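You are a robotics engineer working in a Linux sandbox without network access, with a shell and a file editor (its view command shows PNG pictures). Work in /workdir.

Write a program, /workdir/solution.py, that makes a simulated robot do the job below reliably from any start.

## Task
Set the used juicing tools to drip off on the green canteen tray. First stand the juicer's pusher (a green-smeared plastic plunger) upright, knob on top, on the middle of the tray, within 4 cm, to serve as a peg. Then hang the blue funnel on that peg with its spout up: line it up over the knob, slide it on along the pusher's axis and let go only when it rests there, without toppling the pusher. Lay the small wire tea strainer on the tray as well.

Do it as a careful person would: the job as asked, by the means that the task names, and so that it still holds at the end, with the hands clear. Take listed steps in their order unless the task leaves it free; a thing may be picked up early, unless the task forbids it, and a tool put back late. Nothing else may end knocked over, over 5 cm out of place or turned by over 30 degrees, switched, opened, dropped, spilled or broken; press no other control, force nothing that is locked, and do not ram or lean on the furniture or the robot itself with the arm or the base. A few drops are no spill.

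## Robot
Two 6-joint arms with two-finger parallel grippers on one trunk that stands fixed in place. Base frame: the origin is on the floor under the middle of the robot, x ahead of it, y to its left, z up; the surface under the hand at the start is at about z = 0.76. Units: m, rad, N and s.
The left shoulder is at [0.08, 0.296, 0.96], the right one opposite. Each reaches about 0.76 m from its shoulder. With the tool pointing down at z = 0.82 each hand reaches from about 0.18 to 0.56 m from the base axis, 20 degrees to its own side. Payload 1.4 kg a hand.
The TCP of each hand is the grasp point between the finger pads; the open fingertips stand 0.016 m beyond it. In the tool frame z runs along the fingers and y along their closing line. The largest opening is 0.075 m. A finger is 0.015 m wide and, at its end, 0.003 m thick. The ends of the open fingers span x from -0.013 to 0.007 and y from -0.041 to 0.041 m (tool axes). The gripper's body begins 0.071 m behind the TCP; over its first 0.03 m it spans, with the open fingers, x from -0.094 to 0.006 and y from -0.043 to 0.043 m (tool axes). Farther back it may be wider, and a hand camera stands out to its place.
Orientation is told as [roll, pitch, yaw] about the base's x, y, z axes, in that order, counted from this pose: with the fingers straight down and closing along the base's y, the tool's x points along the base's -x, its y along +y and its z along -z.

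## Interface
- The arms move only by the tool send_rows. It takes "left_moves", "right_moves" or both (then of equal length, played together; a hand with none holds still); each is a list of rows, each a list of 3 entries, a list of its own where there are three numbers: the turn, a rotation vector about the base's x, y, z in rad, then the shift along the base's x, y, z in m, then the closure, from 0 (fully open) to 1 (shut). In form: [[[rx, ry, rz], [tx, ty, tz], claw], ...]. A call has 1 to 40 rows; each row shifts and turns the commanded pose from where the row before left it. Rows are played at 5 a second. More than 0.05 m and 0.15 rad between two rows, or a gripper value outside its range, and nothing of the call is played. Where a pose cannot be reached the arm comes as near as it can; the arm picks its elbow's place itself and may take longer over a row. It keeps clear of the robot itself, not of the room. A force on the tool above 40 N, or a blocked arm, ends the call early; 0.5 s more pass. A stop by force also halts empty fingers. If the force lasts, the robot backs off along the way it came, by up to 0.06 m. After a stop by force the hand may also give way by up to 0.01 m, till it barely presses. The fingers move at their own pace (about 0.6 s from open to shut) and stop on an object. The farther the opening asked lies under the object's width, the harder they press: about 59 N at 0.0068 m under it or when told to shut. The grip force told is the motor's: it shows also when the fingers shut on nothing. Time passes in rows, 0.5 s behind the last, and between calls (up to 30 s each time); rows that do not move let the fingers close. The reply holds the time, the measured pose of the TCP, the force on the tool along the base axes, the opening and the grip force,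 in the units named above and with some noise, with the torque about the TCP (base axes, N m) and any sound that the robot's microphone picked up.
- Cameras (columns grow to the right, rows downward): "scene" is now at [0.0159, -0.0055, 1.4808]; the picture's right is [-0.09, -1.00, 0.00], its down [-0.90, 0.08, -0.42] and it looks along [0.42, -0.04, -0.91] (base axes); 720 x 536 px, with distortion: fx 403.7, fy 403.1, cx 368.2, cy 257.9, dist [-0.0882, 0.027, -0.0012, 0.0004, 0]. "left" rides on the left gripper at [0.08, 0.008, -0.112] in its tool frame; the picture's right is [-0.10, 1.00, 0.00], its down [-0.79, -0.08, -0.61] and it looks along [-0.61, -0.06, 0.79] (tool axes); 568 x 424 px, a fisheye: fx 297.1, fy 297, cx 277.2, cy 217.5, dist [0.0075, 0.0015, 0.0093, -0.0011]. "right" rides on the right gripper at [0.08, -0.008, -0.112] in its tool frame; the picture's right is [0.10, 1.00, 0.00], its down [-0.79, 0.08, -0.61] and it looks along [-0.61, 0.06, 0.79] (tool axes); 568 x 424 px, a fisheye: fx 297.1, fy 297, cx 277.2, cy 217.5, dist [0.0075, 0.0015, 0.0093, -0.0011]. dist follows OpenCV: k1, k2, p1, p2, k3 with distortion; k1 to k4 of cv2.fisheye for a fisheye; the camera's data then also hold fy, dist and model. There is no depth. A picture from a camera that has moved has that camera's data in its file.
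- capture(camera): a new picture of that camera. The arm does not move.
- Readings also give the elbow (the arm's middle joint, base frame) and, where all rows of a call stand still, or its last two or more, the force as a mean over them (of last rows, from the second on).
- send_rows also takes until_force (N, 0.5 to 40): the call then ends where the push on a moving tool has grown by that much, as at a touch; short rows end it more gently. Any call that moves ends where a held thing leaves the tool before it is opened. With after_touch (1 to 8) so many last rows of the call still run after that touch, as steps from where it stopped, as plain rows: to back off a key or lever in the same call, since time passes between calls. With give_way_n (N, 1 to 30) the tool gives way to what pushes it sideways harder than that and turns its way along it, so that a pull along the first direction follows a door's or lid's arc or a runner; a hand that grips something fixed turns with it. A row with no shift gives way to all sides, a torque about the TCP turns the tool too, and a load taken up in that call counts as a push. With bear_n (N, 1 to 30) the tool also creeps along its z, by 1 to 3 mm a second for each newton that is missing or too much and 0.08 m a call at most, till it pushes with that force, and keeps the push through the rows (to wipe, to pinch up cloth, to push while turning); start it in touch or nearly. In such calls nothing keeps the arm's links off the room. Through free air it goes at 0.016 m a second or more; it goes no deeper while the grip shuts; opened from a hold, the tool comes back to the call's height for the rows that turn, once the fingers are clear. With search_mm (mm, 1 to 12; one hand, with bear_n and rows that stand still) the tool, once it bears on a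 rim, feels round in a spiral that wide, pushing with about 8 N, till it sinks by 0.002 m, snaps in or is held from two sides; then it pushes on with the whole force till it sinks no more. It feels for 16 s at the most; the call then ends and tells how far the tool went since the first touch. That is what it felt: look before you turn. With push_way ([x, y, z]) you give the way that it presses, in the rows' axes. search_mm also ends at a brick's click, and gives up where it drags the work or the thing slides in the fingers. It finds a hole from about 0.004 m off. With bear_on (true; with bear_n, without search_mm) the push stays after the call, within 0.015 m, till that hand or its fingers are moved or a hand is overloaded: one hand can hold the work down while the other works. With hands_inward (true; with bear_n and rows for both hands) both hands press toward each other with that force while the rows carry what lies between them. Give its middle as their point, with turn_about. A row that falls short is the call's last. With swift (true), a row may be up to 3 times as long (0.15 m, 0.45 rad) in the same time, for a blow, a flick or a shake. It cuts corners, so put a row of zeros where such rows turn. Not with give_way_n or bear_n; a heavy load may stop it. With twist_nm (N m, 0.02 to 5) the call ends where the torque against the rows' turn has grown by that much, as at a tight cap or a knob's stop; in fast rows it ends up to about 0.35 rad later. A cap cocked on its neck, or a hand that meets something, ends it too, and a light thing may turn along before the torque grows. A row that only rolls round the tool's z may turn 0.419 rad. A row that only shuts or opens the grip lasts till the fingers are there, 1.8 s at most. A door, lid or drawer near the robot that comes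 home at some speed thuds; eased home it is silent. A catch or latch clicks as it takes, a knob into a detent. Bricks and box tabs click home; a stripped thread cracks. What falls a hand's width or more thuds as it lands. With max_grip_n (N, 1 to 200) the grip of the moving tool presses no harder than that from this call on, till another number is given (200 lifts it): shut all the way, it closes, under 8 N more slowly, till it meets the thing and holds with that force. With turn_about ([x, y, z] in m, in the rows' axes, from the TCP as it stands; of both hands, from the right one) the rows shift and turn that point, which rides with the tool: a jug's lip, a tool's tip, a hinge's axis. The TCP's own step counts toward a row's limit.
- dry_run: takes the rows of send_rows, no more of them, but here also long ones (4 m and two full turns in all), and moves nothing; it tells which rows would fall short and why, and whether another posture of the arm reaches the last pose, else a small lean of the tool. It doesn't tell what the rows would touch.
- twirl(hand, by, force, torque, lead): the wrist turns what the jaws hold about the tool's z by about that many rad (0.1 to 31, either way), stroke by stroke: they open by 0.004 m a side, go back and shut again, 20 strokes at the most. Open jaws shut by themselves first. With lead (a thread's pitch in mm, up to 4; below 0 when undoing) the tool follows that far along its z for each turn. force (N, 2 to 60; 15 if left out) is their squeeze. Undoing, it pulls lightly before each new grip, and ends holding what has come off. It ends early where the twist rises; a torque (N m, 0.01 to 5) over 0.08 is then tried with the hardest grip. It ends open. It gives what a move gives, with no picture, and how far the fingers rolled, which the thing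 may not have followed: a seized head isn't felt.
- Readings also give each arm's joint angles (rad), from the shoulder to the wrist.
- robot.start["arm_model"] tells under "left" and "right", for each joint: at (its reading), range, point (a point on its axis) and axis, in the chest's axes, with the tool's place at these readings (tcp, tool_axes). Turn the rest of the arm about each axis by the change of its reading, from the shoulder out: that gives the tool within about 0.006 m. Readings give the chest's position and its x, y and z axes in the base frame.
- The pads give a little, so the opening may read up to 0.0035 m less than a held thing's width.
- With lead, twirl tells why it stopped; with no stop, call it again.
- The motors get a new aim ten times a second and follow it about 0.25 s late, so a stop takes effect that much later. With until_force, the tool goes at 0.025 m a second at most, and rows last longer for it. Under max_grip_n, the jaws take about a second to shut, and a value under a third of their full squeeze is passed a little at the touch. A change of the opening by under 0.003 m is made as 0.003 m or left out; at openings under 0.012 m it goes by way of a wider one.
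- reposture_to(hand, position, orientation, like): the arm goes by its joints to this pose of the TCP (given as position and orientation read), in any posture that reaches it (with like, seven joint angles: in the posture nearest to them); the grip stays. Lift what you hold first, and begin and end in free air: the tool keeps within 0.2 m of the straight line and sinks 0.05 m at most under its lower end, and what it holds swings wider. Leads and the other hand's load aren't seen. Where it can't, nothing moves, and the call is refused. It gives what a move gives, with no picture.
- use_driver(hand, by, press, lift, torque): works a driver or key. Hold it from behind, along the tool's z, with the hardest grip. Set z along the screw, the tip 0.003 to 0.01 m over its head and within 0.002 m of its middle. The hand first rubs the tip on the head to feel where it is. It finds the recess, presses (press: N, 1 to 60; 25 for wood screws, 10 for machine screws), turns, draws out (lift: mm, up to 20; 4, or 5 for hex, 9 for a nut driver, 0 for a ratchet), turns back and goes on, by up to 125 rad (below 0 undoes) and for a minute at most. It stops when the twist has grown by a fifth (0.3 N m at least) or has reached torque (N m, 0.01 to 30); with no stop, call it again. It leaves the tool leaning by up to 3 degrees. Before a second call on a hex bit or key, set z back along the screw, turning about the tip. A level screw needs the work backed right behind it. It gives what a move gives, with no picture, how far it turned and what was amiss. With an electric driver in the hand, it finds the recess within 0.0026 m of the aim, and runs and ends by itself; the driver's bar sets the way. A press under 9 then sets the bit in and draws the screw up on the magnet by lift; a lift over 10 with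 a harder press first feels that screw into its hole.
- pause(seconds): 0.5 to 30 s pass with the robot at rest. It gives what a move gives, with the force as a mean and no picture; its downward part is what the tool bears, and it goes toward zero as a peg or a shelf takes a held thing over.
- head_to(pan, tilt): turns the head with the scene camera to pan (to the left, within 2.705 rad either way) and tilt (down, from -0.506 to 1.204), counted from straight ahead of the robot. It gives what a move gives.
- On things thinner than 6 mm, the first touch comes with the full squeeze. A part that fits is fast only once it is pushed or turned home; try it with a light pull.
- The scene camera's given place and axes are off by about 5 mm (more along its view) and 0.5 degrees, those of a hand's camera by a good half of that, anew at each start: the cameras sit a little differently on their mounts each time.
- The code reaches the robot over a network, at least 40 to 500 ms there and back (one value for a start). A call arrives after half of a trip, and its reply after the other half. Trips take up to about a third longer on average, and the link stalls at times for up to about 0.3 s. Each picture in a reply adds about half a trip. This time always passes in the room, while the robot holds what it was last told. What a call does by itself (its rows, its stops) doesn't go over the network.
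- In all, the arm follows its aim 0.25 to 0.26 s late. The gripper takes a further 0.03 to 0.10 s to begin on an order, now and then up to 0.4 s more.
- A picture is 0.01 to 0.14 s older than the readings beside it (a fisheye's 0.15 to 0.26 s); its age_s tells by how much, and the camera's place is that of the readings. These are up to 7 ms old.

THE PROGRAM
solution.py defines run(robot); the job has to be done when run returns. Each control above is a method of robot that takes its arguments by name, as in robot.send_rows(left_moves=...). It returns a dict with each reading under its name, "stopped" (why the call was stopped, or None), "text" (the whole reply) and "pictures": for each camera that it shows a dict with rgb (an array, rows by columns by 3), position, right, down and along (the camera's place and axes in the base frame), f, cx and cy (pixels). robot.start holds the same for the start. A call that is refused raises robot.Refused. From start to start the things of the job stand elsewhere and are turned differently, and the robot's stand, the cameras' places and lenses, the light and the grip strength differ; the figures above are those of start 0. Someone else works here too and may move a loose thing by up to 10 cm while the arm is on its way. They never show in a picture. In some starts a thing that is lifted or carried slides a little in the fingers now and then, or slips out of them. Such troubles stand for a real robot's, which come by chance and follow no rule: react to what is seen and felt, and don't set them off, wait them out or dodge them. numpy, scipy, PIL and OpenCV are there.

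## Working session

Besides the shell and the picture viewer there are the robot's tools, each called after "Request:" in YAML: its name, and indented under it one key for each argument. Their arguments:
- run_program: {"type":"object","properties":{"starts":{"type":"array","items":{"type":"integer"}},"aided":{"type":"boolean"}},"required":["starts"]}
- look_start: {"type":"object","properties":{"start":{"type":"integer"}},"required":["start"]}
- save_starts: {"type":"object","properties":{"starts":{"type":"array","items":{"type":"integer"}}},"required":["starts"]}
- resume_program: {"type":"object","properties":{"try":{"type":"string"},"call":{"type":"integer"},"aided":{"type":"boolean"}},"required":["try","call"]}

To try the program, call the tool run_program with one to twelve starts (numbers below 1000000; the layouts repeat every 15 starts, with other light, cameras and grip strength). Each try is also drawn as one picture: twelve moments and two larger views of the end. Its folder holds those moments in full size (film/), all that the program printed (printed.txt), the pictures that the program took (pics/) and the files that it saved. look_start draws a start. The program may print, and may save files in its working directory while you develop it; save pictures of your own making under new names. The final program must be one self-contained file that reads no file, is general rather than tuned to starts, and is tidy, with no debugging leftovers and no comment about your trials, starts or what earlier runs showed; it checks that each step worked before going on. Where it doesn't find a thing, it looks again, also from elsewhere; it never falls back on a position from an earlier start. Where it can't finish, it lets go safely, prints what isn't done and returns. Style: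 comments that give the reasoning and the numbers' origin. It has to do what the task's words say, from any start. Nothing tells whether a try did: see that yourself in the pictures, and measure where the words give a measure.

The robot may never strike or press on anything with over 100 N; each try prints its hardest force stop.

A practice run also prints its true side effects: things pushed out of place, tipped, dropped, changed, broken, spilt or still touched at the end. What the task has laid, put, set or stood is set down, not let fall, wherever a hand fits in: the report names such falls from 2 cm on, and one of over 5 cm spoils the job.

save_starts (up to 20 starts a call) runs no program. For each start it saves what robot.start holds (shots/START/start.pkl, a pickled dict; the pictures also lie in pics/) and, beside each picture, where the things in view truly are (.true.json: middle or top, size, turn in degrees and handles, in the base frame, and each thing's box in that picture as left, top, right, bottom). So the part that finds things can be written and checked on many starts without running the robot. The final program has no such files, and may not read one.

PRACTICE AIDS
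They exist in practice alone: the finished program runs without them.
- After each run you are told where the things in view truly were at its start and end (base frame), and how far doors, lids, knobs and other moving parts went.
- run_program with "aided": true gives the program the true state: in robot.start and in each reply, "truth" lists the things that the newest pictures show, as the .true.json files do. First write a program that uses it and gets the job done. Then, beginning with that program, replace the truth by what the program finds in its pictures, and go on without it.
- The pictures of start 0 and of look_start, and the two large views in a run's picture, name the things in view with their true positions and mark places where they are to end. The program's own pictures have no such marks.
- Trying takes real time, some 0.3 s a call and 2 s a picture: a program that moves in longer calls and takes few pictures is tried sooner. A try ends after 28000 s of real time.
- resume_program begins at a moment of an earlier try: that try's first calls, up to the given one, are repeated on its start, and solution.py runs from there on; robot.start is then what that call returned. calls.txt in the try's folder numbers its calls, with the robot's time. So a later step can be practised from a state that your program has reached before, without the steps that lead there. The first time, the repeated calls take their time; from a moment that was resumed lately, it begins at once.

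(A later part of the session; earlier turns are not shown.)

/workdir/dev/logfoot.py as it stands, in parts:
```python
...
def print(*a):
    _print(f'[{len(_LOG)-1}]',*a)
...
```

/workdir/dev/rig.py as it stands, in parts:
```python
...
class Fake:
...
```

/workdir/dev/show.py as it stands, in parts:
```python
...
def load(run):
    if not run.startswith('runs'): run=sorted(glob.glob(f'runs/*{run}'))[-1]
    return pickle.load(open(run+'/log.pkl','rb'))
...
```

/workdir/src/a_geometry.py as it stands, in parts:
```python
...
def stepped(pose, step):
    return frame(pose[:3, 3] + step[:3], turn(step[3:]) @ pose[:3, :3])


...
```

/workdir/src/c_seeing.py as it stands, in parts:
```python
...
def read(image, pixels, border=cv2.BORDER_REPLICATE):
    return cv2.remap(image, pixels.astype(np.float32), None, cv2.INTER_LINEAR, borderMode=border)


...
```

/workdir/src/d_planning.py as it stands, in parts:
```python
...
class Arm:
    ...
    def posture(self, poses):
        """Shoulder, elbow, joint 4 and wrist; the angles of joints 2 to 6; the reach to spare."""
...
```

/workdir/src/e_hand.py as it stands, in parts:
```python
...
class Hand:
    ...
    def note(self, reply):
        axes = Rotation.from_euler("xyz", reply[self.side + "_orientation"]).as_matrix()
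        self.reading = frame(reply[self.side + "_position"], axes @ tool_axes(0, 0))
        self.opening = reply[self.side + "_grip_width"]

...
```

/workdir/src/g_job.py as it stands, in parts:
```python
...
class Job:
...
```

```bash
cd /workdir && cat src/g_job.py; cat dev/build.py dev/logfoot.py
```

```text
# ---------------------------------------------------------------------------------------------
# The job

class Job:
    def __init__(self, robot):
        self.robot = robot
        self.hands = [Hand(robot, side) for side in ("left", "right")]
        self.scene = Scene(robot, self.hands)
        self.things = self.scene.things

    def parked(self, hand):
        if hand.side == "left":
            return frame([0.25, 0.35, 1.07], tool_axes(-25 * DEG, 18 * DEG))
        return frame([0.24, -0.24, 1.07], tool_axes(25 * DEG, 28 * DEG))

    def clear_view(self):
        for hand in self.hands:
            ups = [frame([*hand.pose[:2, 3], max(hand.pose[2, 3], 1.05)], tool_axes(0, lean))
                   for lean in np.arange(10, 70, 5) * DEG]
            spare = hand.balls(ups, FULL_OPENING)[1]
            hand.go([ups[np.argmax(np.minimum(spare, 0.01))], self.parked(hand)])
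            hand.calibrate(hand.view())

    # -- planning

    def merit(self, hand, poses, opening, room):
        """The least of the gaps and of the reach to spare, for each pose."""
        balls, spare = hand.balls(poses, opening)
        over_counter = (balls[..., 2] - balls[..., 3]).min(1) - COUNTER_Z
        return np.min([room.gaps(balls).min(1), spare, 6 * over_counter], axis=0)

    def travel(self, hand, goal):
        load = hand.load
        room = self.scene.room(hand, load)
        carried = np.zeros((0, 4))
        if load:
            points = placed(inv(hand.grip), load.skin[::3])
            carried = np.c_[points, np.zeros(len(points))]

        def gaps(poses):
            balls, spare = hand.balls(poses, hand.opening, carried)
            return np.c_[np.minimum(room.gaps(balls), balls[..., 2] - balls[..., 3] - COUNTER_Z),
                         spare + 0.02]

        start = hand.pose
        needed = np.minimum(gaps([start, goal]).min(0) - 0.003, 0.03)
        route = find_route(start, goal,
                           lambda a, b: (gaps(line_between(a, b, 0.012)) >= needed).all(), bool(load))
        if route is None:
            raise Setback("no way")
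        dbg('route', [p[:3, 3].round(3).tolist() for p in route], needed.min().round(3))
        hand.go(route)

    def hover(self, thing, grip, share=1):
        """On the way in to a grip: at first with all of the hand above the thing's top."""
        pose = thing.pose @ grip
        rise = thing.cloud()[:, 2].max() + 0.055 - pose[2, 3]
        return shifted(pose, share * (rise * UP - 0.055 * pose[:3, 2] * [1, 1, 0]))

    def choose(self, thing, grips, places, rise, opening):
        plans = []
        for hand in self.hands:
            room = self.scene.room(hand, thing)
            taking = np.min([self.merit(hand, [self.hover(thing, grip, share) for grip in grips], opening, room)
                             for share in (0, 1)], axis=0)
            room = self.scene.room(hand, thing, self.things[Pusher] if isinstance(thing, Funnel) else None)
            for grip, take in zip(grips, taking):
                if take > 0:
                    poses = np.array(places) @ grip
                    putting = np.min([self.merit(hand, frame(up * UP) @ poses, opening, room) for up in (0, rise)], axis=0)
                    turning = Rotation.from_matrix(poses[:, :3, :3] @ (thing.pose @ grip)[:3, :3].T).magnitude()
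                    worth = (np.minimum(putting, min(take, 0.03)) + 0.05 * (np.minimum(putting, 0.06) + min(take, 0.06))
                             - 0.001 * turning - 0.008 * grip[2, 2] + 0.004 * (hand.side == "left"))
                    k = np.argmax(worth)
                    if putting[k] > 0:
                        plans.append((worth[k], take, putting[k], hand, grip, places[k]))
        if not plans:
            raise Setback(f"no way to reach the {thing.name}")
        _, take, put, hand, grip, place = max(plans, key=lambda plan: plan[0])
        dbg('plan', hand.side, round(take, 3), round(put, 3), 'lean', round(np.arccos(-grip[2, 2]) / DEG),
            'head', round(np.arctan2(*-(thing.pose @ grip)[:2, 1] * [1, -1]) / DEG), round(np.arctan2(*-(place @ grip)[:2, 1] * [1, -1]) / DEG))
        return hand, grip, place

    # -- doing

    def pick(self, hand, thing, grip, opening):
        self.travel(hand, self.hover(thing, grip))
        hand.set_opening(opening)
        for share in (0.6, 0.25, 0, 0):
            match = self.scene.watch(hand, thing)
            dbg('match', round(match, 2))
            if match < thing.least_match:
                hand.nudge(np.r_[0.06 * share * UP, 0, 0, 0])
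                raise Setback(f"the {thing.name} is not where it was")
            hand.settle(self.hover(thing, grip, share), 0.005 if share else 0.0015)
        hand.set_opening(0)
        dbg('width', hand.opening)
        hand.load, hand.grip = thing, inv(thing.pose) @ hand.pose
        hand.settle(shifted(hand.pose, 0.042 * UP), 0.005)
        self.check_load(hand)

    def check_load(self, hand):
        before = hand.grip
        if hand.opening < 0.005:
            raise Setback(f"the {hand.load.name} has slipped out")
        match = self.scene.follow(hand)
        dbg('load match', round(match, 2), 'width', hand.opening, 'slid', (1000 * step_between(before, hand.grip)).round(0))
        if match < hand.load.least_match:
            dbg('LOW MATCH')

    def lower(self, hand, rest_z):
        hand.nudge(np.r_[min(rest_z + 0.006 - hand.load.position[2], 0) * UP, 0, 0, 0])
        lags, heights = [], []
        for k in range(20):
            heights.append(hand.load.position[2] - rest_z)
            lags.append(hand.reading[2, 3] - hand.aim[2, 3])
            if k > 2 and lags[-1] > max(lags[:-3]) + 0.0045 and heights[-1] < 0.007:
                break
            hand.nudge(np.r_[-0.002 * UP, 0, 0, 0])
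        dbg('lowered', (1000 * np.array(heights)).round(1).tolist(), 'width', hand.opening)
        hand.nudge(np.r_[0.003 * UP, 0, 0, 0])

    def release(self, hand, opening):
        hand.set_opening(opening)
        hand.load = None
        hand.nudge(np.r_[0.05 * UP - 0.04 * hand.pose[:3, 2] * [1, 1, 0], 0, 0, 0])

    def upright_grips(self, height):
        return [frame(height * UP, tool_axes(h, lean))
                for h in np.arange(-80, 81, 10) * DEG for lean in np.arange(35, 76, 5) * DEG]

    def bring(self, hand, target, heights):
        self.travel(hand, shifted(target(), heights[0] * UP) @ hand.grip)
        for height in heights:
            self.check_load(hand)
            hand.settle(shifted(target(), height * UP) @ hand.grip, 0.003 if height > heights[-1] else 0.0015)

    def stand_pusher(self):
        pusher, tray = self.things[Pusher], self.things[Tray]
        spins = [turn(spin * UP) for spin in np.arange(-90, 91, 10) * DEG]
        places = [frame([*tray.position[:2], FLOOR_Z], spin) for spin in spins]
        hand, grip, place = self.choose(pusher, self.upright_grips(0.14), places, 0.04, 0.06)
        self.pick(hand, pusher, grip, 0.06)
        self.bring(hand, lambda: frame([*tray.position[:2], FLOOR_Z], place[:3, :3]), (0.035, 0.018))
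        self.lower(hand, FLOOR_Z)
        self.release(hand, 0.06)
        pusher.pose = frame([*pusher.position[:2], FLOOR_Z])

    def hang_funnel(self):
        pusher, funnel = self.things[Pusher], self.things[Funnel]
        spins = [turn(spin * UP) for spin in np.arange(-90, 91, 10) * DEG]
        places = [frame(pusher.position + 0.0875 * UP, spin) for spin in spins]
        hand, grip, place = self.choose(funnel, self.upright_grips(0.093), places, 0.09, 0.045)
        self.pick(hand, funnel, grip, 0.045)
        self.bring(hand, lambda: frame(pusher.position + 0.0875 * UP, place[:3, :3]), (0.09, 0.045, 0.018))
        self.lower(hand, FLOOR_Z + 0.0875)
        self.release(hand, 0.045)
        funnel.pose = frame(pusher.position + 0.0875 * UP, funnel.pose[:3, :3])

    def lay_strainer(self):
        strainer, tray = self.things[Strainer], self.things[Tray]
        grips = [frame(placed(strainer.plane, [0.068, 0, 0]) + 0.004 * UP, tool_axes(h, lean))
                 for h in (0, np.pi) for lean in np.arange(-10, 31, 10) * DEG]
        places = [tray.pose @ frame([x, y, FLOOR_Z - COUNTER_Z], turn(spin * UP))
                  for x, y, spin in grid(np.arange(-0.09, 0.091, 0.015), np.arange(-0.15, 0.151, 0.015), np.arange(0, 360, 15) * DEG)]
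        peg = self.things[Pusher].position
        points = np.array([placed(place, strainer.skin) for place in places])
        good = (tray.margin(points) > 0.008) & (norm(points[..., :2] - peg[:2], axis=2).min(1) > 0.08)
        places = [place for place, ok in zip(places, good) if ok]
        hand, grip, place = self.choose(strainer, grips, places, 0.04, 0.045)
        dbg('place', step_between(tray.pose, place).round(3))
        self.pick(hand, strainer, grip, 0.045)
        self.bring(hand, lambda: place, (0.035, 0.018))
        self.lower(hand, FLOOR_Z)
        self.release(hand, 0.035)
        strainer.pose = place

    def next_step(self):
        for kind in (Pusher, Funnel, Strainer):
            if kind not in self.things:
                raise Setback(f"the {kind.name} was not found")
        tray, pusher, funnel, strainer = (self.things[kind] for kind in (Tray, Pusher, Funnel, Strainer))
        if norm((pusher.position - tray.position)[:2]) > 0.03:
            return self.stand_pusher
        if norm(funnel.position - pusher.position - 0.0875 * UP) > 0.02:
            return self.hang_funnel
        if tray.margin(strainer.cloud()) < -0.015:
            return self.lay_strainer
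        return None


def run(robot):
    job = Job(robot)
    job.clear_view()
    for attempt in range(7):
        try:
            job.scene.survey()
            step = job.next_step()
            if step is None:
                return
            step()
        except Setback as setback:
            print(setback)
        for hand in job.hands:
            if norm(hand.pose[:3, 3] - job.parked(hand)[:3, 3]) > 0.04:
                hand.load = None
                job.travel(hand, job.parked(hand))
                hand.set_opening(FULL_OPENING)
    print("not done")
import sys,glob
parts=sorted(glob.glob('src/[a-z]_*.py'))
s=''.join(open(p).read() for p in parts)
if len(sys.argv)>1:
    for f in sys.argv[1:]: s+='\n\n'+open(f).read()
open('solution.py','w').write(s); print(len(s.splitlines()),'lines')
# ---- practice logging
import pickle as _pk, traceback as _tb
_LOG=[]; _EV=[]
def _pack(rep):
    r=dict(rep)
    if r.get('pictures'):
        r['pictures']={k:dict(v,rgb=cv2.imencode('.png',v['rgb'],[cv2.IMWRITE_PNG_COMPRESSION,1])[1]) for k,v in r['pictures'].items()}
    return r
class _Spy:
    def __init__(s,robot):
        s._r=robot; s.start=robot.start; s.Refused=robot.Refused; _LOG.append(('start',{},_pack(robot.start)))
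    def __getattr__(s,n):
        f=getattr(s._r,n)
        def g(**kw):
            rep=f(**kw); _LOG.append((n,kw,_pack(rep))); return rep
        return g
_print=print
def print(*a):
    _print(f'[{len(_LOG)-1}]',*a)
def dbg(*a):
    _EV.append((len(_LOG)-1,' '.join(str(x) for x in a)))
_FITS=[]
_vinit=View.__init__
def _vi(self,picture):
    _vinit(self,picture); self.call=len(_LOG)-1
View.__init__=_vi
def record(tag,views,things,hands=()):
    _FITS.append(dict(tag=tag,call=len(_LOG)-1,things={t.name:t.pose.copy() for t in things},
        hands={h.side:(h.pose,h.reading,h.aim) for h in hands},
        views=[dict(call=v.call,pose=v.pose.copy(),out={t.name:v.outline(t)[1].astype(np.float32) for t in things},
                    sup={t.name:round(v.support(t),2) for t in things}) for v in views]))
_run=run
def run(robot):
    try: _run(_Spy(robot))
    except Exception: _print(_tb.format_exc()[-1500:])
    finally:
        _pk.dump(dict(log=_LOG,ev=_EV,fits=_FITS),open('log.pkl','wb'))
```

```bash
cd /workdir && cat dev/show.py dev/trk.py dev/hist.py dev/rig.py dev/t7.py dev/t1.py; ls runs/006_start8 runs/006_start8/film | head -50
```

```text
"""show.py RUN [ev] [fits i j ...]: events, errors against the truth, overlays"""
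import pickle,sys,glob
exec(open('dev/t1.py').read().split("if __name__")[0])
from PIL import Image
np.set_printoptions(suppress=True,linewidth=200)
def load(run):
    if not run.startswith('runs'): run=sorted(glob.glob(f'runs/*{run}'))[-1]
    return pickle.load(open(run+'/log.pkl','rb'))
def pic(D,call,name=None):
    P=D['log'][call][2]['pictures']; k=name or list(P)[0]; return k,dict(P[k],rgb=cv2.imdecode(P[k]['rgb'],1))
def overlay(D,v,sc=1):
    k,p=pic(D,v['call']); im=cv2.resize(p['rgb'],None,fx=sc,fy=sc,interpolation=cv2.INTER_CUBIC)
    for n,px in v['out'].items():
        for q in (px+.5)*sc:
            if 0<=q[0]<im.shape[1] and 0<=q[1]<im.shape[0]: im[int(q[1]),int(q[0])]=(255,0,0)
    if k!='scene': im=im[::-1,::-1].copy()
    else: im=im[int(40*sc):int(464*sc),int(60*sc):int(628*sc)].copy()
    cv2.putText(im,f"{v['call']} {k} "+' '.join(f'{n[0]}{s}' for n,s in v['sup'].items()),(40,15),0,.5,(255,255,0))
    return im
def sheet(ims,cols=3,out='dev/m.png'):
    ims=ims+[ims[0]*0]*(-len(ims)%cols)
    Image.fromarray(np.vstack([np.hstack(ims[i:i+cols]) for i in range(0,len(ims),cols)])).save(out)
def tr(D,call):
    return {t['name'].split()[-1]:t for t in D['log'][call][2].get('truth',[]) if t['name'] in('juicer pusher','funnel','tea strainer','canteen tray')}
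if __name__=='__main__':
    D=load(sys.argv[1]); a=sys.argv[2:]
    if not a or a[0]=='ev':
        lo,hi=(int(a[1]),int(a[2])) if len(a)>2 else (0,9999)
        rows=[(c,1,t) for c,t in D['ev']]
        for i,f in enumerate(D['fits']):
            T=truthposes(D['log'][f['call']][2].get('truth',[]))
            rows.append((f['call'],0,f"FIT{i} {f['tag']} "+' '.join(f"{n[0]}{(1e3*(p[:3,3]-T[n][:3,3])).round(0).astype(int).tolist()}" for n,p in f['things'].items() if n in T)+' sup '+' | '.join(' '.join(f'{n[0]}{s}' for n,s in v['sup'].items() if s) for v in f['views'])))
        for c,_,t in sorted(rows,key=lambda r:r[:2]):
            if lo<=c<=hi:
                if t.startswith('lower'): t+=' '+' '.join(f"{n[0]}{x['centre']}{x['tilt']}" for n,x in tr(D,c).items() if n in('pusher','funnel') and x['centre'][1]<.05)
                print(c,t)
    else:
        sheet([overlay(D,v) for i in a[1:] for v in D['fits'][int(i)]['views']])
"""trk.py RUNGLOB: true motion of the things that the robot did not cause, and widths"""
exec(open('dev/show.py').read().split("if __name__=='__main__':\n    D=load")[0])
for run in sorted(glob.glob(f'runs/{sys.argv[1]}*'),key=lambda r:int(r.split('start')[1])):
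    D=load(run); print('==',run,len(D['log']),'calls |',open(run+'/printed.txt').read().strip().replace('\n',' / ')[-400:])
    last={}; rel={}
    for i,(n,kw,r) in enumerate(D['log']):
        if 'left_position' not in r: continue
        T=tr(D,i); held={}
        for side in('left','right'):
            w=r[side+'_grip_width']; P=frame(r[side+'_position'],Rotation.from_euler('xyz',r[side+'_orientation']).as_matrix()@tool_axes(0,0))
            if r[side+'_finger_force']>5:
                k=min((k for k in T if k!='tray'),key=lambda k:norm(T[k]['centre']-P[:3,3]+[0,0,.04]),default=None)
                if k is None: continue
                held[k]=1; q=placed(inv(P),T[k]['centre'])
                if k in rel and (norm(q-rel[k][0])>.004 or abs(w-rel[k][1])>.003): print(f"   {i} t={r['t']} {k} in {side} hand moved {((q-rel[k][0])*1e3).round(0)} w {rel[k][1]}->{w} tilt {T[k]['tilt']} at {T[k]['centre']}")
                rel[k]=(q,w)
        for k,t in T.items():
            if k not in held:
                if k in last and k not in rel and norm(np.subtract(t['centre'],last[k]['centre']))>.003: print(f"   {i} t={r['t']} {k} free moved {last[k]['centre']}->{t['centre']} yaw {last[k]['yaw']}->{t['yaw']} tilt {t['tilt']}")
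                if k in rel and norm(np.subtract(t['centre'],last[k]['centre']))>.002: print(f"   {i} t={r['t']} {k} on release {last[k]['centre']}->{t['centre']} tilt {t['tilt']}")
                rel.pop(k,None)
            last[k]=t
    c=np.array(last['tray']['centre']); print('   end',' '.join(f"{k}{((np.array(t['centre'])-c*[1,1,0])*1e3).round(0)} tilt {t['tilt']}" for k,t in last.items() if k!='tray'))
"""hist.py RUN lo hi: per call readings and truth"""
exec(open('dev/show.py').read().split("if __name__=='__main__':\n    D=load")[0])
D=load(sys.argv[1])
for i in range(int(sys.argv[2]),int(sys.argv[3])+1):
    n,kw,r=D['log'][i]
    if n=='capture': print(i,'cap',kw['camera']); continue
    side='left' if 'left_moves' in kw else 'right'; rows=kw.get(side+'_moves',[])
    T=tr(D,i); P=np.array(r[side+'_position']); k=min((k for k in T if k!='tray'),key=lambda k:norm(T[k]['centre']-P+[0,0,.04]),default=None)
    print(i,r['t'],side[0],len(rows),'d',(np.sum([x[1] for x in rows],0)*1e3).round(1),'r',(np.sum([x[0] for x in rows],0)/DEG).round(1),'pos',(P*1e3).round(1),'F',r[side+'_ft_force'],'w',r[side+'_grip_width'],k and f"{k[0]}{T[k]['centre']} {T[k]['tilt']}",r['stopped'] or '')
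"""offline rig: rebuilds views of recorded fits"""
import pickle,sys,glob,time
exec(open('dev/show.py').read().split("if __name__=='__main__':\n    D=load")[0])
for f in sorted(glob.glob('src/[d-z]_*.py')): exec(open(f).read())
def dbg(*a): pass
def record(*a): pass
class Fake:
    def __init__(s,D):
        s.D=D; s.start=dict(D['log'][0][2]); s.start['pictures']={k:pic(D,0,k)[1] for k in s.start['pictures']}; s.calls={}
    def at(s,f):
        s.calls={pic(s.D,v['call'])[0]:v['call'] for v in f['views']}
    def capture(s,camera):
        return dict(pictures={camera:pic(s.D,s.calls[camera])[1]})
KIND={'pusher':Pusher,'funnel':Funnel,'strainer':Strainer,'tray':Tray}
def opening(D,call,side):
    while side+'_grip_width' not in D['log'][call][2]: call-=1
    return D['log'][call][2][side+'_grip_width']
def views_of(D,f):
    """views with recorded poses and masks, and the things"""
    job=Job(Fake(D)); job.robot.at(f); job.things.update({KIND[n]:KIND[n](p) for n,p in f['things'].items()}); out={}
    for h in job.hands:
        pose,h.reading,h.aim=f['hands'][h.side]; h.error=inv(h.reading)@pose; h.opening=opening(D,f['call'],h.side)
    for v in f['views']:
        k,p=pic(D,v['call']); V=View(p); V.pose=v['pose']; V.call=v['call']
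        out[k]=job.scene.prepare(V,next((h for h in job.hands if h.side==k),None))
    return job,out
exec(open('dev/rig.py').read())
def dbg(*a): print('   ',*a)
for run in sorted(glob.glob('runs/005*'))[:2]:
    D=load(run); f=D['fits'][0]; job,V=views_of(D,f); job.things.clear()
    for h in job.hands: h.error=np.eye(4); h.calibrate(h.view())
    t0=time.time(); job.scene.survey(); T=truthposes(D['log'][f['call']][2]['truth'])
    print(run,' '.join(f"{t.name[0]}{(1e3*(t.position-T[t.name][:3,3])).round(0)}" for t in job.things.values() if t.name in T),round(time.time()-t0,1))
    job.pick=lambda *a:1/0
    for s in(job.stand_pusher,job.hang_funnel,job.lay_strainer):
        t0=time.time()
        try: s()
        except ZeroDivisionError: print(round(time.time()-t0,1))
        if s==job.stand_pusher: job.things[Pusher].pose=frame([*job.things[Tray].position[:2],FLOOR_Z])
        if s==job.hang_funnel: job.things[Funnel].pose=frame([*job.things[Tray].position[:2],FLOOR_Z+.0875])
import pickle,json,glob,sys,time
for f in 'a_geometry b_things c_seeing'.split(): exec(open(f'src/{f}.py').read())
def truthposes(tr):
    out={}
    for t in tr:
        n=t['name']; a=t.get('yaw',0)*DEG; e=np.array([np.cos(a),np.sin(a),0])
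        if n=='juicer pusher': out['pusher']=frame([*t['centre'][:2],t['foot_top_z'][0]])
        if n=='funnel': out['funnel']=frame(np.r_[t['centre'][:2],t['foot_top_z'][0]]-.01*e)
        if n=='tea strainer': out['strainer']=frame(np.r_[t['centre'][:2],t['foot_top_z'][0]]+.046*e,turn((a+np.pi)*UP))
        if n=='canteen tray': out['tray']=frame([*t['centre'][:2],.76],turn(((a+np.pi)%np.pi-np.pi/2)*UP))
    return out
if __name__=='__main__':
  for i in sorted(int(p.split('/')[1]) for p in glob.glob('shots/*')):
    s=pickle.load(open(f'shots/{i}/start.pkl','rb')); T=truthposes(json.load(open(f'shots/{i}/pics/000_scene.true.json'))['things'])
    t0=time.time(); v=View(s['pictures']['scene']); tray=find_tray(v); line=f"{i} tray {(step_between(T['tray'],tray.pose)[[0,1,5]]*[1e3,1e3,57]).round(0)} {v.support(tray):.2f}"
    for kind in(Pusher,Funnel,Strainer):
        res=[]
        for k,p in enumerate(candidates(v,kind,8)):
            th=[kind(frame(p-kind.middle,turn(a*UP))) for a in (np.arange(0,360,10)*DEG if kind is Strainer else [0])]
            sc=[slide_onto_edges(v,t,6 if kind is Strainer else 15) for t in th]; t=th[int(np.argmax(sc))]
            align([(v,t)],{t:slack(.02,0,0,8 if kind is Strainer else 0)},(4,3,2))
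            d=step_between(T[kind.name],t.pose) if kind.name in T else np.full(6,9.)
            res.append((norm(d[:2])<.02,v.best_shift([t],0)[1],v.support(t),v.fill(t),k,d[5]/DEG))
        g=[r for r in res if r[0]]; b=sorted([r for r in res if not r[0]],key=lambda r:-r[1]-r[3])
        f=lambda r:f'{r[1]:.2f}/{r[2]:.2f}/{r[3]:.2f}'
        line+=f" | {kind.name[0]} "+(f(g[0])+f'#{g[0][4]}'+(f' {g[0][5]:.0f}d' if kind is Strainer else '') if g else 'MISS')+' x '+(f(b[0]) if b else '-')
    print(line,f'{time.time()-t0:.1f}s')
runs/006_start8:
calls.txt
film
film.png
log.pkl
pics
printed.txt
solution.py

runs/006_start8/film:
00_0s.png
01_26s.png
02_47s.png
03_67s.png
04_93s.png
05_117s.png
06_142s.png
07_168s.png
08_203s.png
09_242s.png
10_281s.png
11_300s.png
```

```bash
cd /workdir && python3 dev/hist.py 006_start8 140 168; cat runs/006_start8/printed.txt; python3 dev/show.py 006_start8 ev 100 200 | cut -c1-220
```

```text
140 240.5 l 20 d [ 152.  -210.1    1.3] r [ 2.4  2.5 71.2] pos [411.7 -56.  847.6] F [-4.7, 4.5, -0.2] w 0.0169 s[0.422, -0.026, 0.814] 8 
141 cap left
142 cap scene
143 cap right
144 245.0 l 5 d [-18.9   9.2 -11.6] r [4.1 0.6 1.1] pos [380.3 -35.9 820. ] F [6.1, -6.6, 0.0] w 0.0169 s[0.409, -0.021, 0.812] 11 
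145 246.8 l 4 d [ 10.4 -10.    6.1] r [-2.7 -3.1  0.2] pos [389.4 -44.8 822.8] F [5.1, -6.7, 0.1] w 0.0169 s[0.418, -0.03, 0.814] 9 
146 248.3 l 3 d [ 1.1 -1.   3.6] r [-0.3 -0.  -0.3] pos [391.9 -47.1 832.9] F [-0.6, 1.9, -1.1] w 0.0169 s[0.421, -0.032, 0.825] 8 
147 249.9 l 3 d [-1.4  1.4 -6.3] r [ 0.5  0.6 -0.3] pos [390.3 -45.8 829.3] F [-3.5, 3.4, -0.8] w 0.0169 s[0.419, -0.031, 0.822] 8 
148 cap left
149 cap scene
150 cap right
151 254.3 l 5 d [ -7.2 -15.5 -16.3] r [-1.4  1.1  2.8] pos [384.8 -61.5 816.7] F [0.5, 0.6, 0.8] w 0.0169 s[0.414, -0.044, 0.809] 7 
152 255.9 l 3 d [-0.5 -0.5 -2.4] r [0.4 0.5 0.6] pos [382.8 -61.5 811.8] F [-5.3, 5.2, -0.4] w 0.0169 s[0.412, -0.044, 0.804] 7 
153 257.5 l 3 d [ 2.  -0.6  2.4] r [-0.  -0.2 -0.2] pos [385.5 -63.8 814.7] F [-5.8, 7.4, -0.7] w 0.0169 s[0.414, -0.046, 0.806] 7 
154 259.0 l 3 d [-0.8  1.7 -0.4] r [ 0.3  0.1 -0.2] pos [384.4 -62.4 813.7] F [3.4, -1.9, 0.1] w 0.0169 s[0.412, -0.044, 0.805] 8 
155 260.8 l 4 d [  0.    0.  -11.2] r [0. 0. 0.] pos [382.4 -60.8 798.4] F [4.0, -3.8, 1.4] w 0.0169 s[0.411, -0.043, 0.79] 8 
156 262.4 l 3 d [ 0.  0. -2.] r [0. 0. 0.] pos [382.8 -61.  798.2] F [6.0, -6.9, 1.5] w 0.0169 s[0.411, -0.043, 0.79] 8 
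157 263.9 l 3 d [ 0.  0. -2.] r [0. 0. 0.] pos [382.9 -61.1 798. ] F [6.8, -7.6, 2.4] w 0.0169 s[0.411, -0.043, 0.79] 8 
158 265.5 l 3 d [ 0.  0. -2.] r [0. 0. 0.] pos [383.2 -61.4 797.8] F [6.9, -7.7, 2.5] w 0.0169 s[0.411, -0.043, 0.79] 8 
159 267.1 l 3 d [0. 0. 3.] r [0. 0. 0.] pos [382.5 -60.7 797.9] F [-4.3, 5.6, -0.4] w 0.0169 s[0.411, -0.043, 0.79] 8 
160 268.8 l 3 d [0. 0. 0.] r [0. 0. 0.] pos [383.5 -61.2 796.9] F [0.5, -0.9, -0.4] w 0.0349 s[0.411, -0.039, 0.788] 3 
161 271.8 l 8 d [ 0.3 -3.4 50. ] r [0. 0. 0.] pos [414.  -94.7 816.7] F [8.2, -7.1, -0.5] w 0.0349 s[0.414, -0.044, 0.788] 3 stopped in row 8 (left hand): the force on the tool passed its limit at 40 N (the readings are from after the stop); the commanded pose is now the measured one
162 278.5 l 24 d [-180.2  421.3  263.5] r [ -3.6 -10.9 -10.6] pos [ 232.4  332.  1078.4] F [-0.9, -1.3, -3.1] w 0.0349 s[0.416, -0.045, 0.788] 3 
163 280.3 l 3 d [0. 0. 0.] r [0. 0. 0.] pos [ 232.2  331.1 1078.6] F [-1.7, -0.9, -3.0] w 0.0748 s[0.416, -0.045, 0.788] 3 
164 cap scene
165 cap left
166 cap right
167 cap scene
168 cap left
[161] the left arm was stopped: stopped in row 8 (left hand): the force on the tool passed its limit at 40 N (the readings are from after the stop); the commanded pose is now the measured one
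[166] the pusher was not found
[169] the pusher was not found
[172] the pusher was not found
[175] the pusher was not found
[175] not done
114 lowered [7.5, 7.8, 5.3, 4.4, 3.4, 2.1, 1.2, -1.6, -2.5, -4.0, -4.3, -4.6, -4.2] width 0.0166 p[0.394, -0.198, 0.837]1 f[0.394, -0.208, 0.915]2
117 route [[0.25, 0.35, 1.07]] 0.015
122 FIT17 survey t[6, 4, 0] f[9, 0, 4] p[8, 2, 0] s[8, 3, 0] sup t0.92 f0.94 p0.22 s0.5 | t0.99 f0.96 p0.96 s0.78 | t0.98 f0.84 p0.45 s0.7
122 evidence funnel [ 0.402 -0.198  0.851] [0.74 0.85 0.8 ]
122 evidence pusher [ 0.402 -0.195  0.764] [0.22 0.55 0.38]
122 evidence strainer [0.258 0.116 0.76 ] [0.15 0.37 0.16]
122 plan left 0.04 0.032 lean 0 head -90 -15
122 place [0.061 0.135 0.004 0.    0.    2.88 ]
122 route [[0.266, 0.315, 1.097], [0.208, 0.233, 0.978], [0.258, 0.183, 0.858]] 0.022
125 FIT18 watch strainer f[9, 0, 4] p[8, 2, 0] s[1, -5, 0] sup t0.82 s0.87
125 match 0.62
127 FIT19 watch strainer f[9, 0, 4] p[8, 2, 0] s[0, -5, 0] sup t1.0 s0.89
127 match 0.65
129 FIT20 watch strainer f[9, 0, 4] p[8, 2, 0] s[3, -7, 0] sup t1.0 s0.75
129 match 0.62
131 FIT21 watch strainer f[9, 0, 4] p[8, 2, 0] s[5, -8, 0] sup t1.0 s0.77
131 match 0.66
135 width 0.0169
139 FIT22 follow strainer f[9, 0, 4] p[8, 2, 0] s[7, -5, 4] sup t1.0 s0.88 | t0.92 f0.94 p0.28 s0.08 | t0.99 f0.59 p0.48 s0.44
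139 load match 0.7 width 0.0169 slid [ -1.   0.   1.  14. -45. -21.]
139 route [[0.253, 0.175, 0.824], [0.344, 0.016, 0.852], [0.394, -0.034, 0.822]] 0.025
143 FIT23 follow strainer t[6, 3, 0] f[9, 0, 4] p[8, 2, 0] s[-5, -9, 8] sup t0.12 f0.03 p0.01 s1.0 | t0.89 f0.94 p0.28 | t0.95 f0.51 p0.7 s0.57
143 load match 0.85 width 0.0169 slid [  1.   0.  -0. -46.  30.  20.]
150 FIT24 follow strainer t[6, 3, 0] f[9, 0, 4] p[8, 2, 0] s[0, 6, 9] sup t0.83 f0.25 p0.23 s1.0 | t0.88 f0.93 p0.32 s0.02 | t0.99 f0.53 p0.62 s0.47
150 load match 0.86 width 0.0169 slid [  0.   0.   0. -41.  -3.  10.]
158 lowered [1.4, 1.3, 1.2, 1.1] width 0.0169 p[0.393, -0.197, 0.837]0 f[0.393, -0.206, 0.914]3
161 route [[0.374, -0.018, 0.876], [0.25, 0.3, 1.07], [0.25, 0.35, 1.07]] -0.002
166 FIT25 survey t[6, 4, 0] f[8, 0, 4] sup t0.92 f0.95 | t0.99 f0.99 | t0.96 f0.87
166 evidence funnel [ 0.403 -0.198  0.851] [0.75 0.81 0.8 ]
166 evidence pusher [ 0.402 -0.196  0.764] [0.23 0.5  0.34]
166 evidence pusher [0.654 0.333 0.76 ] [0.32 0.15 0.31]
166 evidence pusher [0.756 0.533 0.76 ] [0.17 0.3  0.02]
166 evidence pusher [0.575 0.445 0.76 ] [0.18 0.29 0.31]
166 evidence strainer [ 0.469 -0.054  0.764] [0.11 0.17 0.17]
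166 evidence strainer [ 0.468 -0.054  0.76 ] [0.14 0.03 0.16]
166 evidence strainer [0.197 0.257 0.76 ] [0.16 0.05 0.21]
166 evidence strainer [0.75  0.389 0.76 ] [0.05 0.1  0.  ]
169 FIT26 survey t[6, 3, 0] f[9, -1, 4] sup t0.92 f0.94 | t0.99 f0.97 | t0.91 f0.89
169 evidence funnel [ 0.402 -0.198  0.851] [0.76 0.81 0.79]
169 evidence pusher [0.754 0.529 0.76 ] [0.21 0.19 0.01]
169 evidence pusher [0.702 0.532 0.76 ] [0.19 0.34 0.05]
169 evidence pusher [0.573 0.444 0.76 ] [0.19 0.3  0.25]
169 evidence strainer [0.809 0.152 0.76 ] [0.01 0.11 0.02]
169 evidence strainer [0.786 0.67  0.76 ] [0.  0.  0.3]
169 evidence strainer [0.745 0.387 0.76 ] [0.22 0.1  0.  ]
172 FIT27 survey t[6, 3, 0] f[9, -1, 4] sup t0.91 f0.93 | t0.99 f0.99 | t0.97 f0.88
172 evidence funnel [ 0.402 -0.198  0.851] [0.76 0.81 0.8 ]
172 evidence pusher [0.655 0.332 0.76 ] [0.32 0.15 0.3 ]
172 evidence pusher [0.756 0.532 0.76 ] [0.17 0.26 0.02]
172 evidence pusher [0.576 0.444 0.76 ] [0.17 0.3  0.29]
172 evidence strainer [ 0.834 -0.207  0.76 ] [0.01 0.21 0.  ]
172 evidence strainer [0.198 0.262 0.76 ] [0.18 0.05 0.21]
172 evidence strainer [0.746 0.387 0.76 ] [0.23 0.1  0.  ]
175 FIT28 survey t[6, 2, 0] f[9, -2, 4] sup t0.95 f0.95 | t0.99 f0.98 | t0.98 f0.87
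175 evidence funnel [ 0.403 -0.198  0.851] [0.76 0.81 0.81]
175 evidence pusher [0.656 0.333 0.76 ] [0.32 0.15 0.26]
175 evidence pusher [0.704 0.53  0.76 ] [0.22 0.32 0.04]
175 evidence pusher [0.574 0.443 0.76 ] [0.18 0.3  0.27]
175 evidence strainer [0.686 0.413 0.76 ] [0.03 0.2  0.  ]
175 evidence strainer [0.198 0.262 0.76 ] [0.16 0.04 0.21]
175 evidence strainer [0.748 0.386 0.76 ] [0.13 0.1  0.  ]
```

```bash
cd /workdir && cat > /tmp/a.py <<'E'
exec(open('dev/show.py').read().split("if __name__=='__main__':\n    D=load")[0])
D=load('006_start8')
print(D['log'][0][2]['arm_model']['left']['range'])
for i in (140,144,145,146,147,151,152,155,158,160,161,162):
    n,kw,r=D['log'][i]; print(i,r['left_joint angles'],r['left_elbow'],r['left_orientation'],r['left_torque'])
print(D['log'][161][1]); print(D['log'][161][2]['text'])
E
python3 /tmp/a.py; sed -n 158,166p runs/006_start8/calls.txt | cut -c1-400
```

```text
[[-2.58309, 3.01942], [-1.53589, 2.05949], [0.0, 0.0], [0.03491, 3.05433], [-1.53589, 1.53589], [0.03491, 3.10669], [-2.05949, 2.05949]]
140 [0.771, 1.161, 0.0, 0.545, 1.326, 1.628, 0.463] [0.248, 0.1171, 1.065] [0.002, -0.124, -0.305] [-0.27, -0.16, 0.01]
144 [0.799, 1.155, 0.0, 0.682, 1.349, 1.669, 0.504] [0.242, 0.113, 1.0659] [0.108, -0.007, -0.297] [0.01, 0.04, -0.09]
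145 [0.799, 1.124, 0.0, 0.724, 1.274, 1.677, 0.513] [0.24, 0.1149, 1.074] [0.082, -0.07, -0.288] [0.01, 0.07, -0.02]
146 [0.799, 1.115, 0.0, 0.696, 1.292, 1.677, 0.513] [0.239, 0.1158, 1.0759] [0.073, -0.085, -0.288] [-0.01, 0.01, -0.04]
147 [0.799, 1.119, 0.0, 0.705, 1.29, 1.676, 0.51] [0.2391, 0.115, 1.0749] [0.079, -0.075, -0.293] [0.01, -0.01, 0.01]
151 [0.817, 1.157, 0.0, 0.681, 1.267, 1.648, 0.565] [0.2389, 0.1089, 1.0659] [0.045, -0.073, -0.251] [0.02, -0.01, -0.03]
152 [0.817, 1.176, 0.0, 0.663, 1.279, 1.644, 0.579] [0.2402, 0.1081, 1.061] [0.049, -0.059, -0.237] [0.03, -0.05, -0.08]
155 [0.819, 1.211, 0.0, 0.649, 1.274, 1.648, 0.578] [0.243, 0.1051, 1.053] [0.061, -0.047, -0.243] [-0.04, -0.06, 0.02]
158 [0.819, 1.21, 0.0, 0.656, 1.265, 1.648, 0.578] [0.2422, 0.1052, 1.0529] [0.058, -0.053, -0.243] [-0.04, -0.08, 0.05]
160 [0.819, 1.206, 0.0, 0.663, 1.258, 1.649, 0.578] [0.242, 0.1049, 1.054] [0.058, -0.054, -0.241] [0.01, -0.01, -0.01]
161 [0.82, 1.274, 0.0, 0.44, 1.25, 1.653, 0.578] [0.2461, 0.1007, 1.037] [-0.03, -0.194, -0.232] [0.02, -0.05, 0.01]
162 [-0.272, -0.403, 0.0, 1.73, 1.529, 1.316, -0.66] [-0.0201, 0.277, 1.2031] [-0.019, -0.381, -0.419] [0.05, -0.01, 0.04]
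{'left_moves': [[[0.0, 0.0, 0.0], [4.271917393164242e-05, -0.0005664491964947158, 0.008333333333333333], 0.5333333333333332], [[0.0, 0.0, 0.0], [4.271917393164242e-05, -0.0005664491964947158, 0.008333333333333333], 0.5333333333333332], [[0.0, 0.0, 0.0], [4.271917393164242e-05, -0.0005664491964947158, 0.008333333333333333], 0.5333333333333332], [[0.0, 0.0, 0.0], [4.271917393164242e-05, -0.0005664491964947158, 0.008333333333333333], 0.5333333333333332], [[0.0, 0.0, 0.0], [4.271917393164242e-05, -0.0005664491964947158, 0.008333333333333333], 0.5333333333333332], [[0.0, 0.0, 0.0], [4.271917393164242e-05, -0.0005664491964947158, 0.008333333333333333], 0.5333333333333332], [[0.0, 0.0, 0.0], [0.0, 0.0, 0.0], 0.5333333333333332], [[0.0, 0.0, 0.0], [0.0, 0.0, 0.0], 0.5333333333333332]]}
t: 271.8
left_position: [0.414, -0.0947, 0.8167]
left_orientation: [-0.03, -0.194, -0.232]
left_ft_force: [8.2, -7.1, -0.5]
left_mean force: [-20.36, 22.69, -7.14]
left_torque: [0.02, -0.05, 0.01]
left_grip_width: 0.0349
left_finger_force: 0.0
left_joint angles: [0.82, 1.274, 0.0, 0.44, 1.25, 1.653, 0.578]
left_elbow: [0.2461, 0.1007, 1.037]
right_position: [0.2414, -0.2408, 1.0705]
right_orientation: [0.0, -0.492, 0.44]
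right_ft_force: [-0.8, -0.6, -0.2]
right_mean force: [-0.13, 0.05, -0.16]
right_torque: [0.02, -0.02, 0.01]
right_grip_width: 0.075
right_finger_force: 0.1
right_joint angles: [0.283, -0.51, 0.0, 1.857, 1.307, 1.497, -0.138]
right_elbow: [-0.044, -0.33, 1.1898]
left joints allow a turn about the tool's z of: [0.0, -1.396]
chest position: [-0.0001, -0.0, 0.96]
chest axes: [[1.0, 0.0, 0.0], [0.0, 1.0, 0.0], [0.0, 0.0, 1.0]]
head pan, tilt: [-0.003, 1.033]
stops so far: 1, the hardest at 40 N
stopped in row 8 (left hand): the force on the tool passed its limit at 40 N (the readings are from after the stop); the commanded pose is now the measured one
158 265.5 s send_rows
159 267.1 s send_rows
160 268.8 s send_rows
161 271.8 s send_rows
162 278.5 s send_rows
163 280.3 s send_rows
164 280.7 s capture
165 281.4 s capture
166 282.1 s capture
```

View /workdir/runs/006_start8/film/09_242s.png

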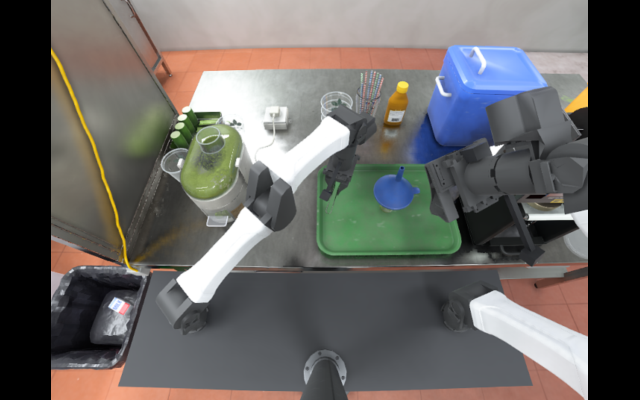

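```bash
cd /workdir && cat > /tmp/a.py <<'E'
exec(open('dev/rig.py').read())
D=load('006_start8')
job=Job(Fake(D)); h=job.hands[0]
f=D['fits'][24]; aim=f['hands']['left'][2]
print(h.arm.lengths,h.arm.base,h.arm.wrist,h.arm.centres,h.arm.half_ranges)
for i in range(151,162):
    n,kw,r=D['log'][i]
    for row in kw['left_moves']:
        aim=stepped(aim,np.r_[row[1],row[0]])
        if i==161:
            j,a,s=h.arm.posture(aim[None]); print('    ',a.round(3),s.round(3))
    j,a,s=h.arm.posture(aim[None]); h.note(r); j2,a2,s2=h.arm.posture(h.reading[None])
    print(i,aim[:3,3].round(4),a.round(3),s.round(3),'|',a2.round(3),s2.round(3),[l for l in r['text'].split('\n') if 'allow' in l or 'mean f' in l and 'left' in l])
import collections
c=collections.Counter()
for run in glob.glob('runs/00[56]*'):
    D=load(run)
    for n,kw,r in D['log']:
        for l in r.get('text','').split('\n'):
            if ':' not in l or 'allow' in l: c[l[:60]]+=1
print(c.most_common(30))
E
python3 /tmp/a.py
```

```text
[0.01996121 0.26396886 0.25228351 0.07407106] [0.0599 0.3    0.96  ] [-0.04401454  0.00008961 -0.1663059 ] [-1.30889295  1.30412055  0.24046138  0.          0.        ] [1.79769 1.50971 1.53589 1.53589 2.05949]
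151 [ 0.3827 -0.0625  0.8103] [[-0.4    0.44   1.502  0.074  0.575]] [0.012] | [[-0.413  0.438  1.508  0.077  0.566]] [0.012] ['left_mean force: [0.14, 0.82, 1.18]', "left joints allow a turn about the tool's z of: [2.618, -1.396]"]
152 [ 0.3822 -0.063   0.8079] [[-0.376  0.403  1.527  0.073  0.586]] [0.01] | [[-0.394  0.422  1.52   0.073  0.581]] [0.011] ['left_mean force: [-4.37, 5.55, -0.09]', "left joints allow a turn about the tool's z of: [2.618, -1.396]"]
153 [ 0.3841 -0.0636  0.8104] [[-0.365  0.372  1.544  0.075  0.581]] [0.009] | [[-0.379  0.381  1.539  0.074  0.58 ]] [0.009] ['left_mean force: [-8.12, 9.04, -0.97]', "left joints allow a turn about the tool's z of: [2.618, -1.396]"]
154 [ 0.3833 -0.0619  0.81  ] [[-0.371  0.385  1.541  0.077  0.577]] [0.01] | [[-0.366  0.36   1.559  0.076  0.577]] [0.008] ['left_mean force: [0.23, 0.06, 0.25]', "left joints allow a turn about the tool's z of: [2.618, -1.396]"]
155 [ 0.3833 -0.0619  0.7988] [[-0.367  0.422  1.5    0.077  0.577]] [0.011] | [[-0.358  0.407  1.516  0.077  0.576]] [0.011] ['left_mean force: [3.14, -3.36, 0.39]', "left joints allow a turn about the tool's z of: [2.618, -1.396]"]
156 [ 0.3833 -0.0619  0.7968] [[-0.366  0.428  1.493  0.077  0.577]] [0.012] | [[-0.361  0.412  1.511  0.076  0.576]] [0.011] ['left_mean force: [5.19, -5.69, 0.58]', "left joints allow a turn about the tool's z of: [2.618, -1.396]"]
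157 [ 0.3833 -0.0619  0.7948] [[-0.365  0.433  1.487  0.077  0.577]] [0.012] | [[-0.366  0.422  1.503  0.076  0.575]] [0.011] ['left_mean force: [7.59, -8.36, 2.46]', "left joints allow a turn about the tool's z of: [2.618, -1.396]"]
158 [ 0.3833 -0.0619  0.7928] [[-0.364  0.439  1.48   0.077  0.577]] [0.012] | [[-0.364  0.42   1.502  0.077  0.576]] [0.011] ['left_mean force: [6.35, -7.01, 3.39]', "left joints allow a turn about the tool's z of: [2.618, -1.396]"]
159 [ 0.3833 -0.0619  0.7958] [[-0.366  0.431  1.49   0.077  0.577]] [0.012] | [[-0.365  0.421  1.506  0.076  0.576]] [0.011] ['left_mean force: [-3.45, 3.67, 0.09]', "left joints allow a turn about the tool's z of: [2.618, -1.396]"]
160 [ 0.3833 -0.0619  0.7958] [[-0.366  0.431  1.49   0.077  0.577]] [0.012] | [[-0.365  0.425  1.497  0.078  0.577]] [0.012] ['left_mean force: [0.01, -0.1, -0.19]', "left joints allow a turn about the tool's z of: [2.618, -1.396]"]
     [[-0.365  0.397  1.524  0.077  0.578]] [0.01]
     [[-0.362  0.357  1.56   0.077  0.579]] [0.008]
     [[-0.354  0.309  1.601  0.077  0.579]] [0.006]
     [[-0.34   0.247  1.648  0.077  0.58 ]] [0.004]
     [[-0.313  0.159  1.709  0.077  0.581]] [0.002]
     [[-0.25   0.     1.805  0.077  0.581]] [-0.001]
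     [[-0.25   0.     1.805  0.077  0.581]] [-0.001]
     [[-0.25   0.     1.805  0.077  0.581]] [-0.001]
161 [ 0.3836 -0.0653  0.8458] [[-0.25   0.     1.805  0.077  0.581]] [-0.001] | [[-0.298  0.204  1.486  0.082  0.578]] [0.003] ['left_mean force: [-20.36, 22.69, -7.14]', "left joints allow a turn about the tool's z of: [0.0, -1.396]"]
[('taken', 851), ("left joints allow a turn about the tool's z of: [2.094, -1.9", 164), ("left joints allow a turn about the tool's z of: [1.92, -2.09", 101), ("left joints allow a turn about the tool's z of: [2.269, -1.7", 92), ("left joints allow a turn about the tool's z of: [2.443, -1.7", 92), ("left joints allow a turn about the tool's z of: [2.443, -1.5", 83), ("left joints allow a turn about the tool's z of: [2.094, -2.0", 77), ("left joints allow a turn about the tool's z of: [2.269, -1.9", 76), ("left joints allow a turn about the tool's z of: [2.618, -1.5", 65), ("left joints allow a turn about the tool's z of: [2.967, -1.0", 63), ("left joints allow a turn about the tool's z of: [2.793, -1.2", 59), ("left joints allow a turn about the tool's z of: [2.618, -1.3", 54), ("right joints allow a turn about the tool's z of: [1.571, -2.", 52), ("right joints allow a turn about the tool's z of: [2.094, -2.", 44), ("right joints allow a turn about the tool's z of: [1.745, -2.", 39), ("left joints allow a turn about the tool's z of: [1.745, -2.2", 36), ("left joints allow a turn about the tool's z of: [3.142, -1.0", 35), ("right joints allow a turn about the tool's z of: [3.316, -0.", 35), ("right joints allow a turn about the tool's z of: [1.047, -3.", 26), ("right joints allow a turn about the tool's z of: [2.443, -2.", 25), ("left joints allow a turn about the tool's z of: [0.873, -3.3", 25), ("left joints allow a turn about the tool's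 z of: [1.92, -2.26", 24), ("left joints allow a turn about the tool's z of: [3.84, -0.34", 23), ("left joints allow a turn about the tool's z of: [2.967, -1.2", 20), ("left joints allow a turn about the tool's z of: [0.524, -3.8", 19), ("left joints allow a turn about the tool's z of: [0.698, -3.6", 19), ("right joints allow a turn about the tool's z of: [2.094, -1.", 19), ("left joints allow a turn about the tool's z of: [1.222, -2.0", 17), ("left joints allow a turn about the tool's z of: [2.793, -1.3", 15), ("right joints allow a turn about the tool's z of: [2.793, -1.", 15)]
```

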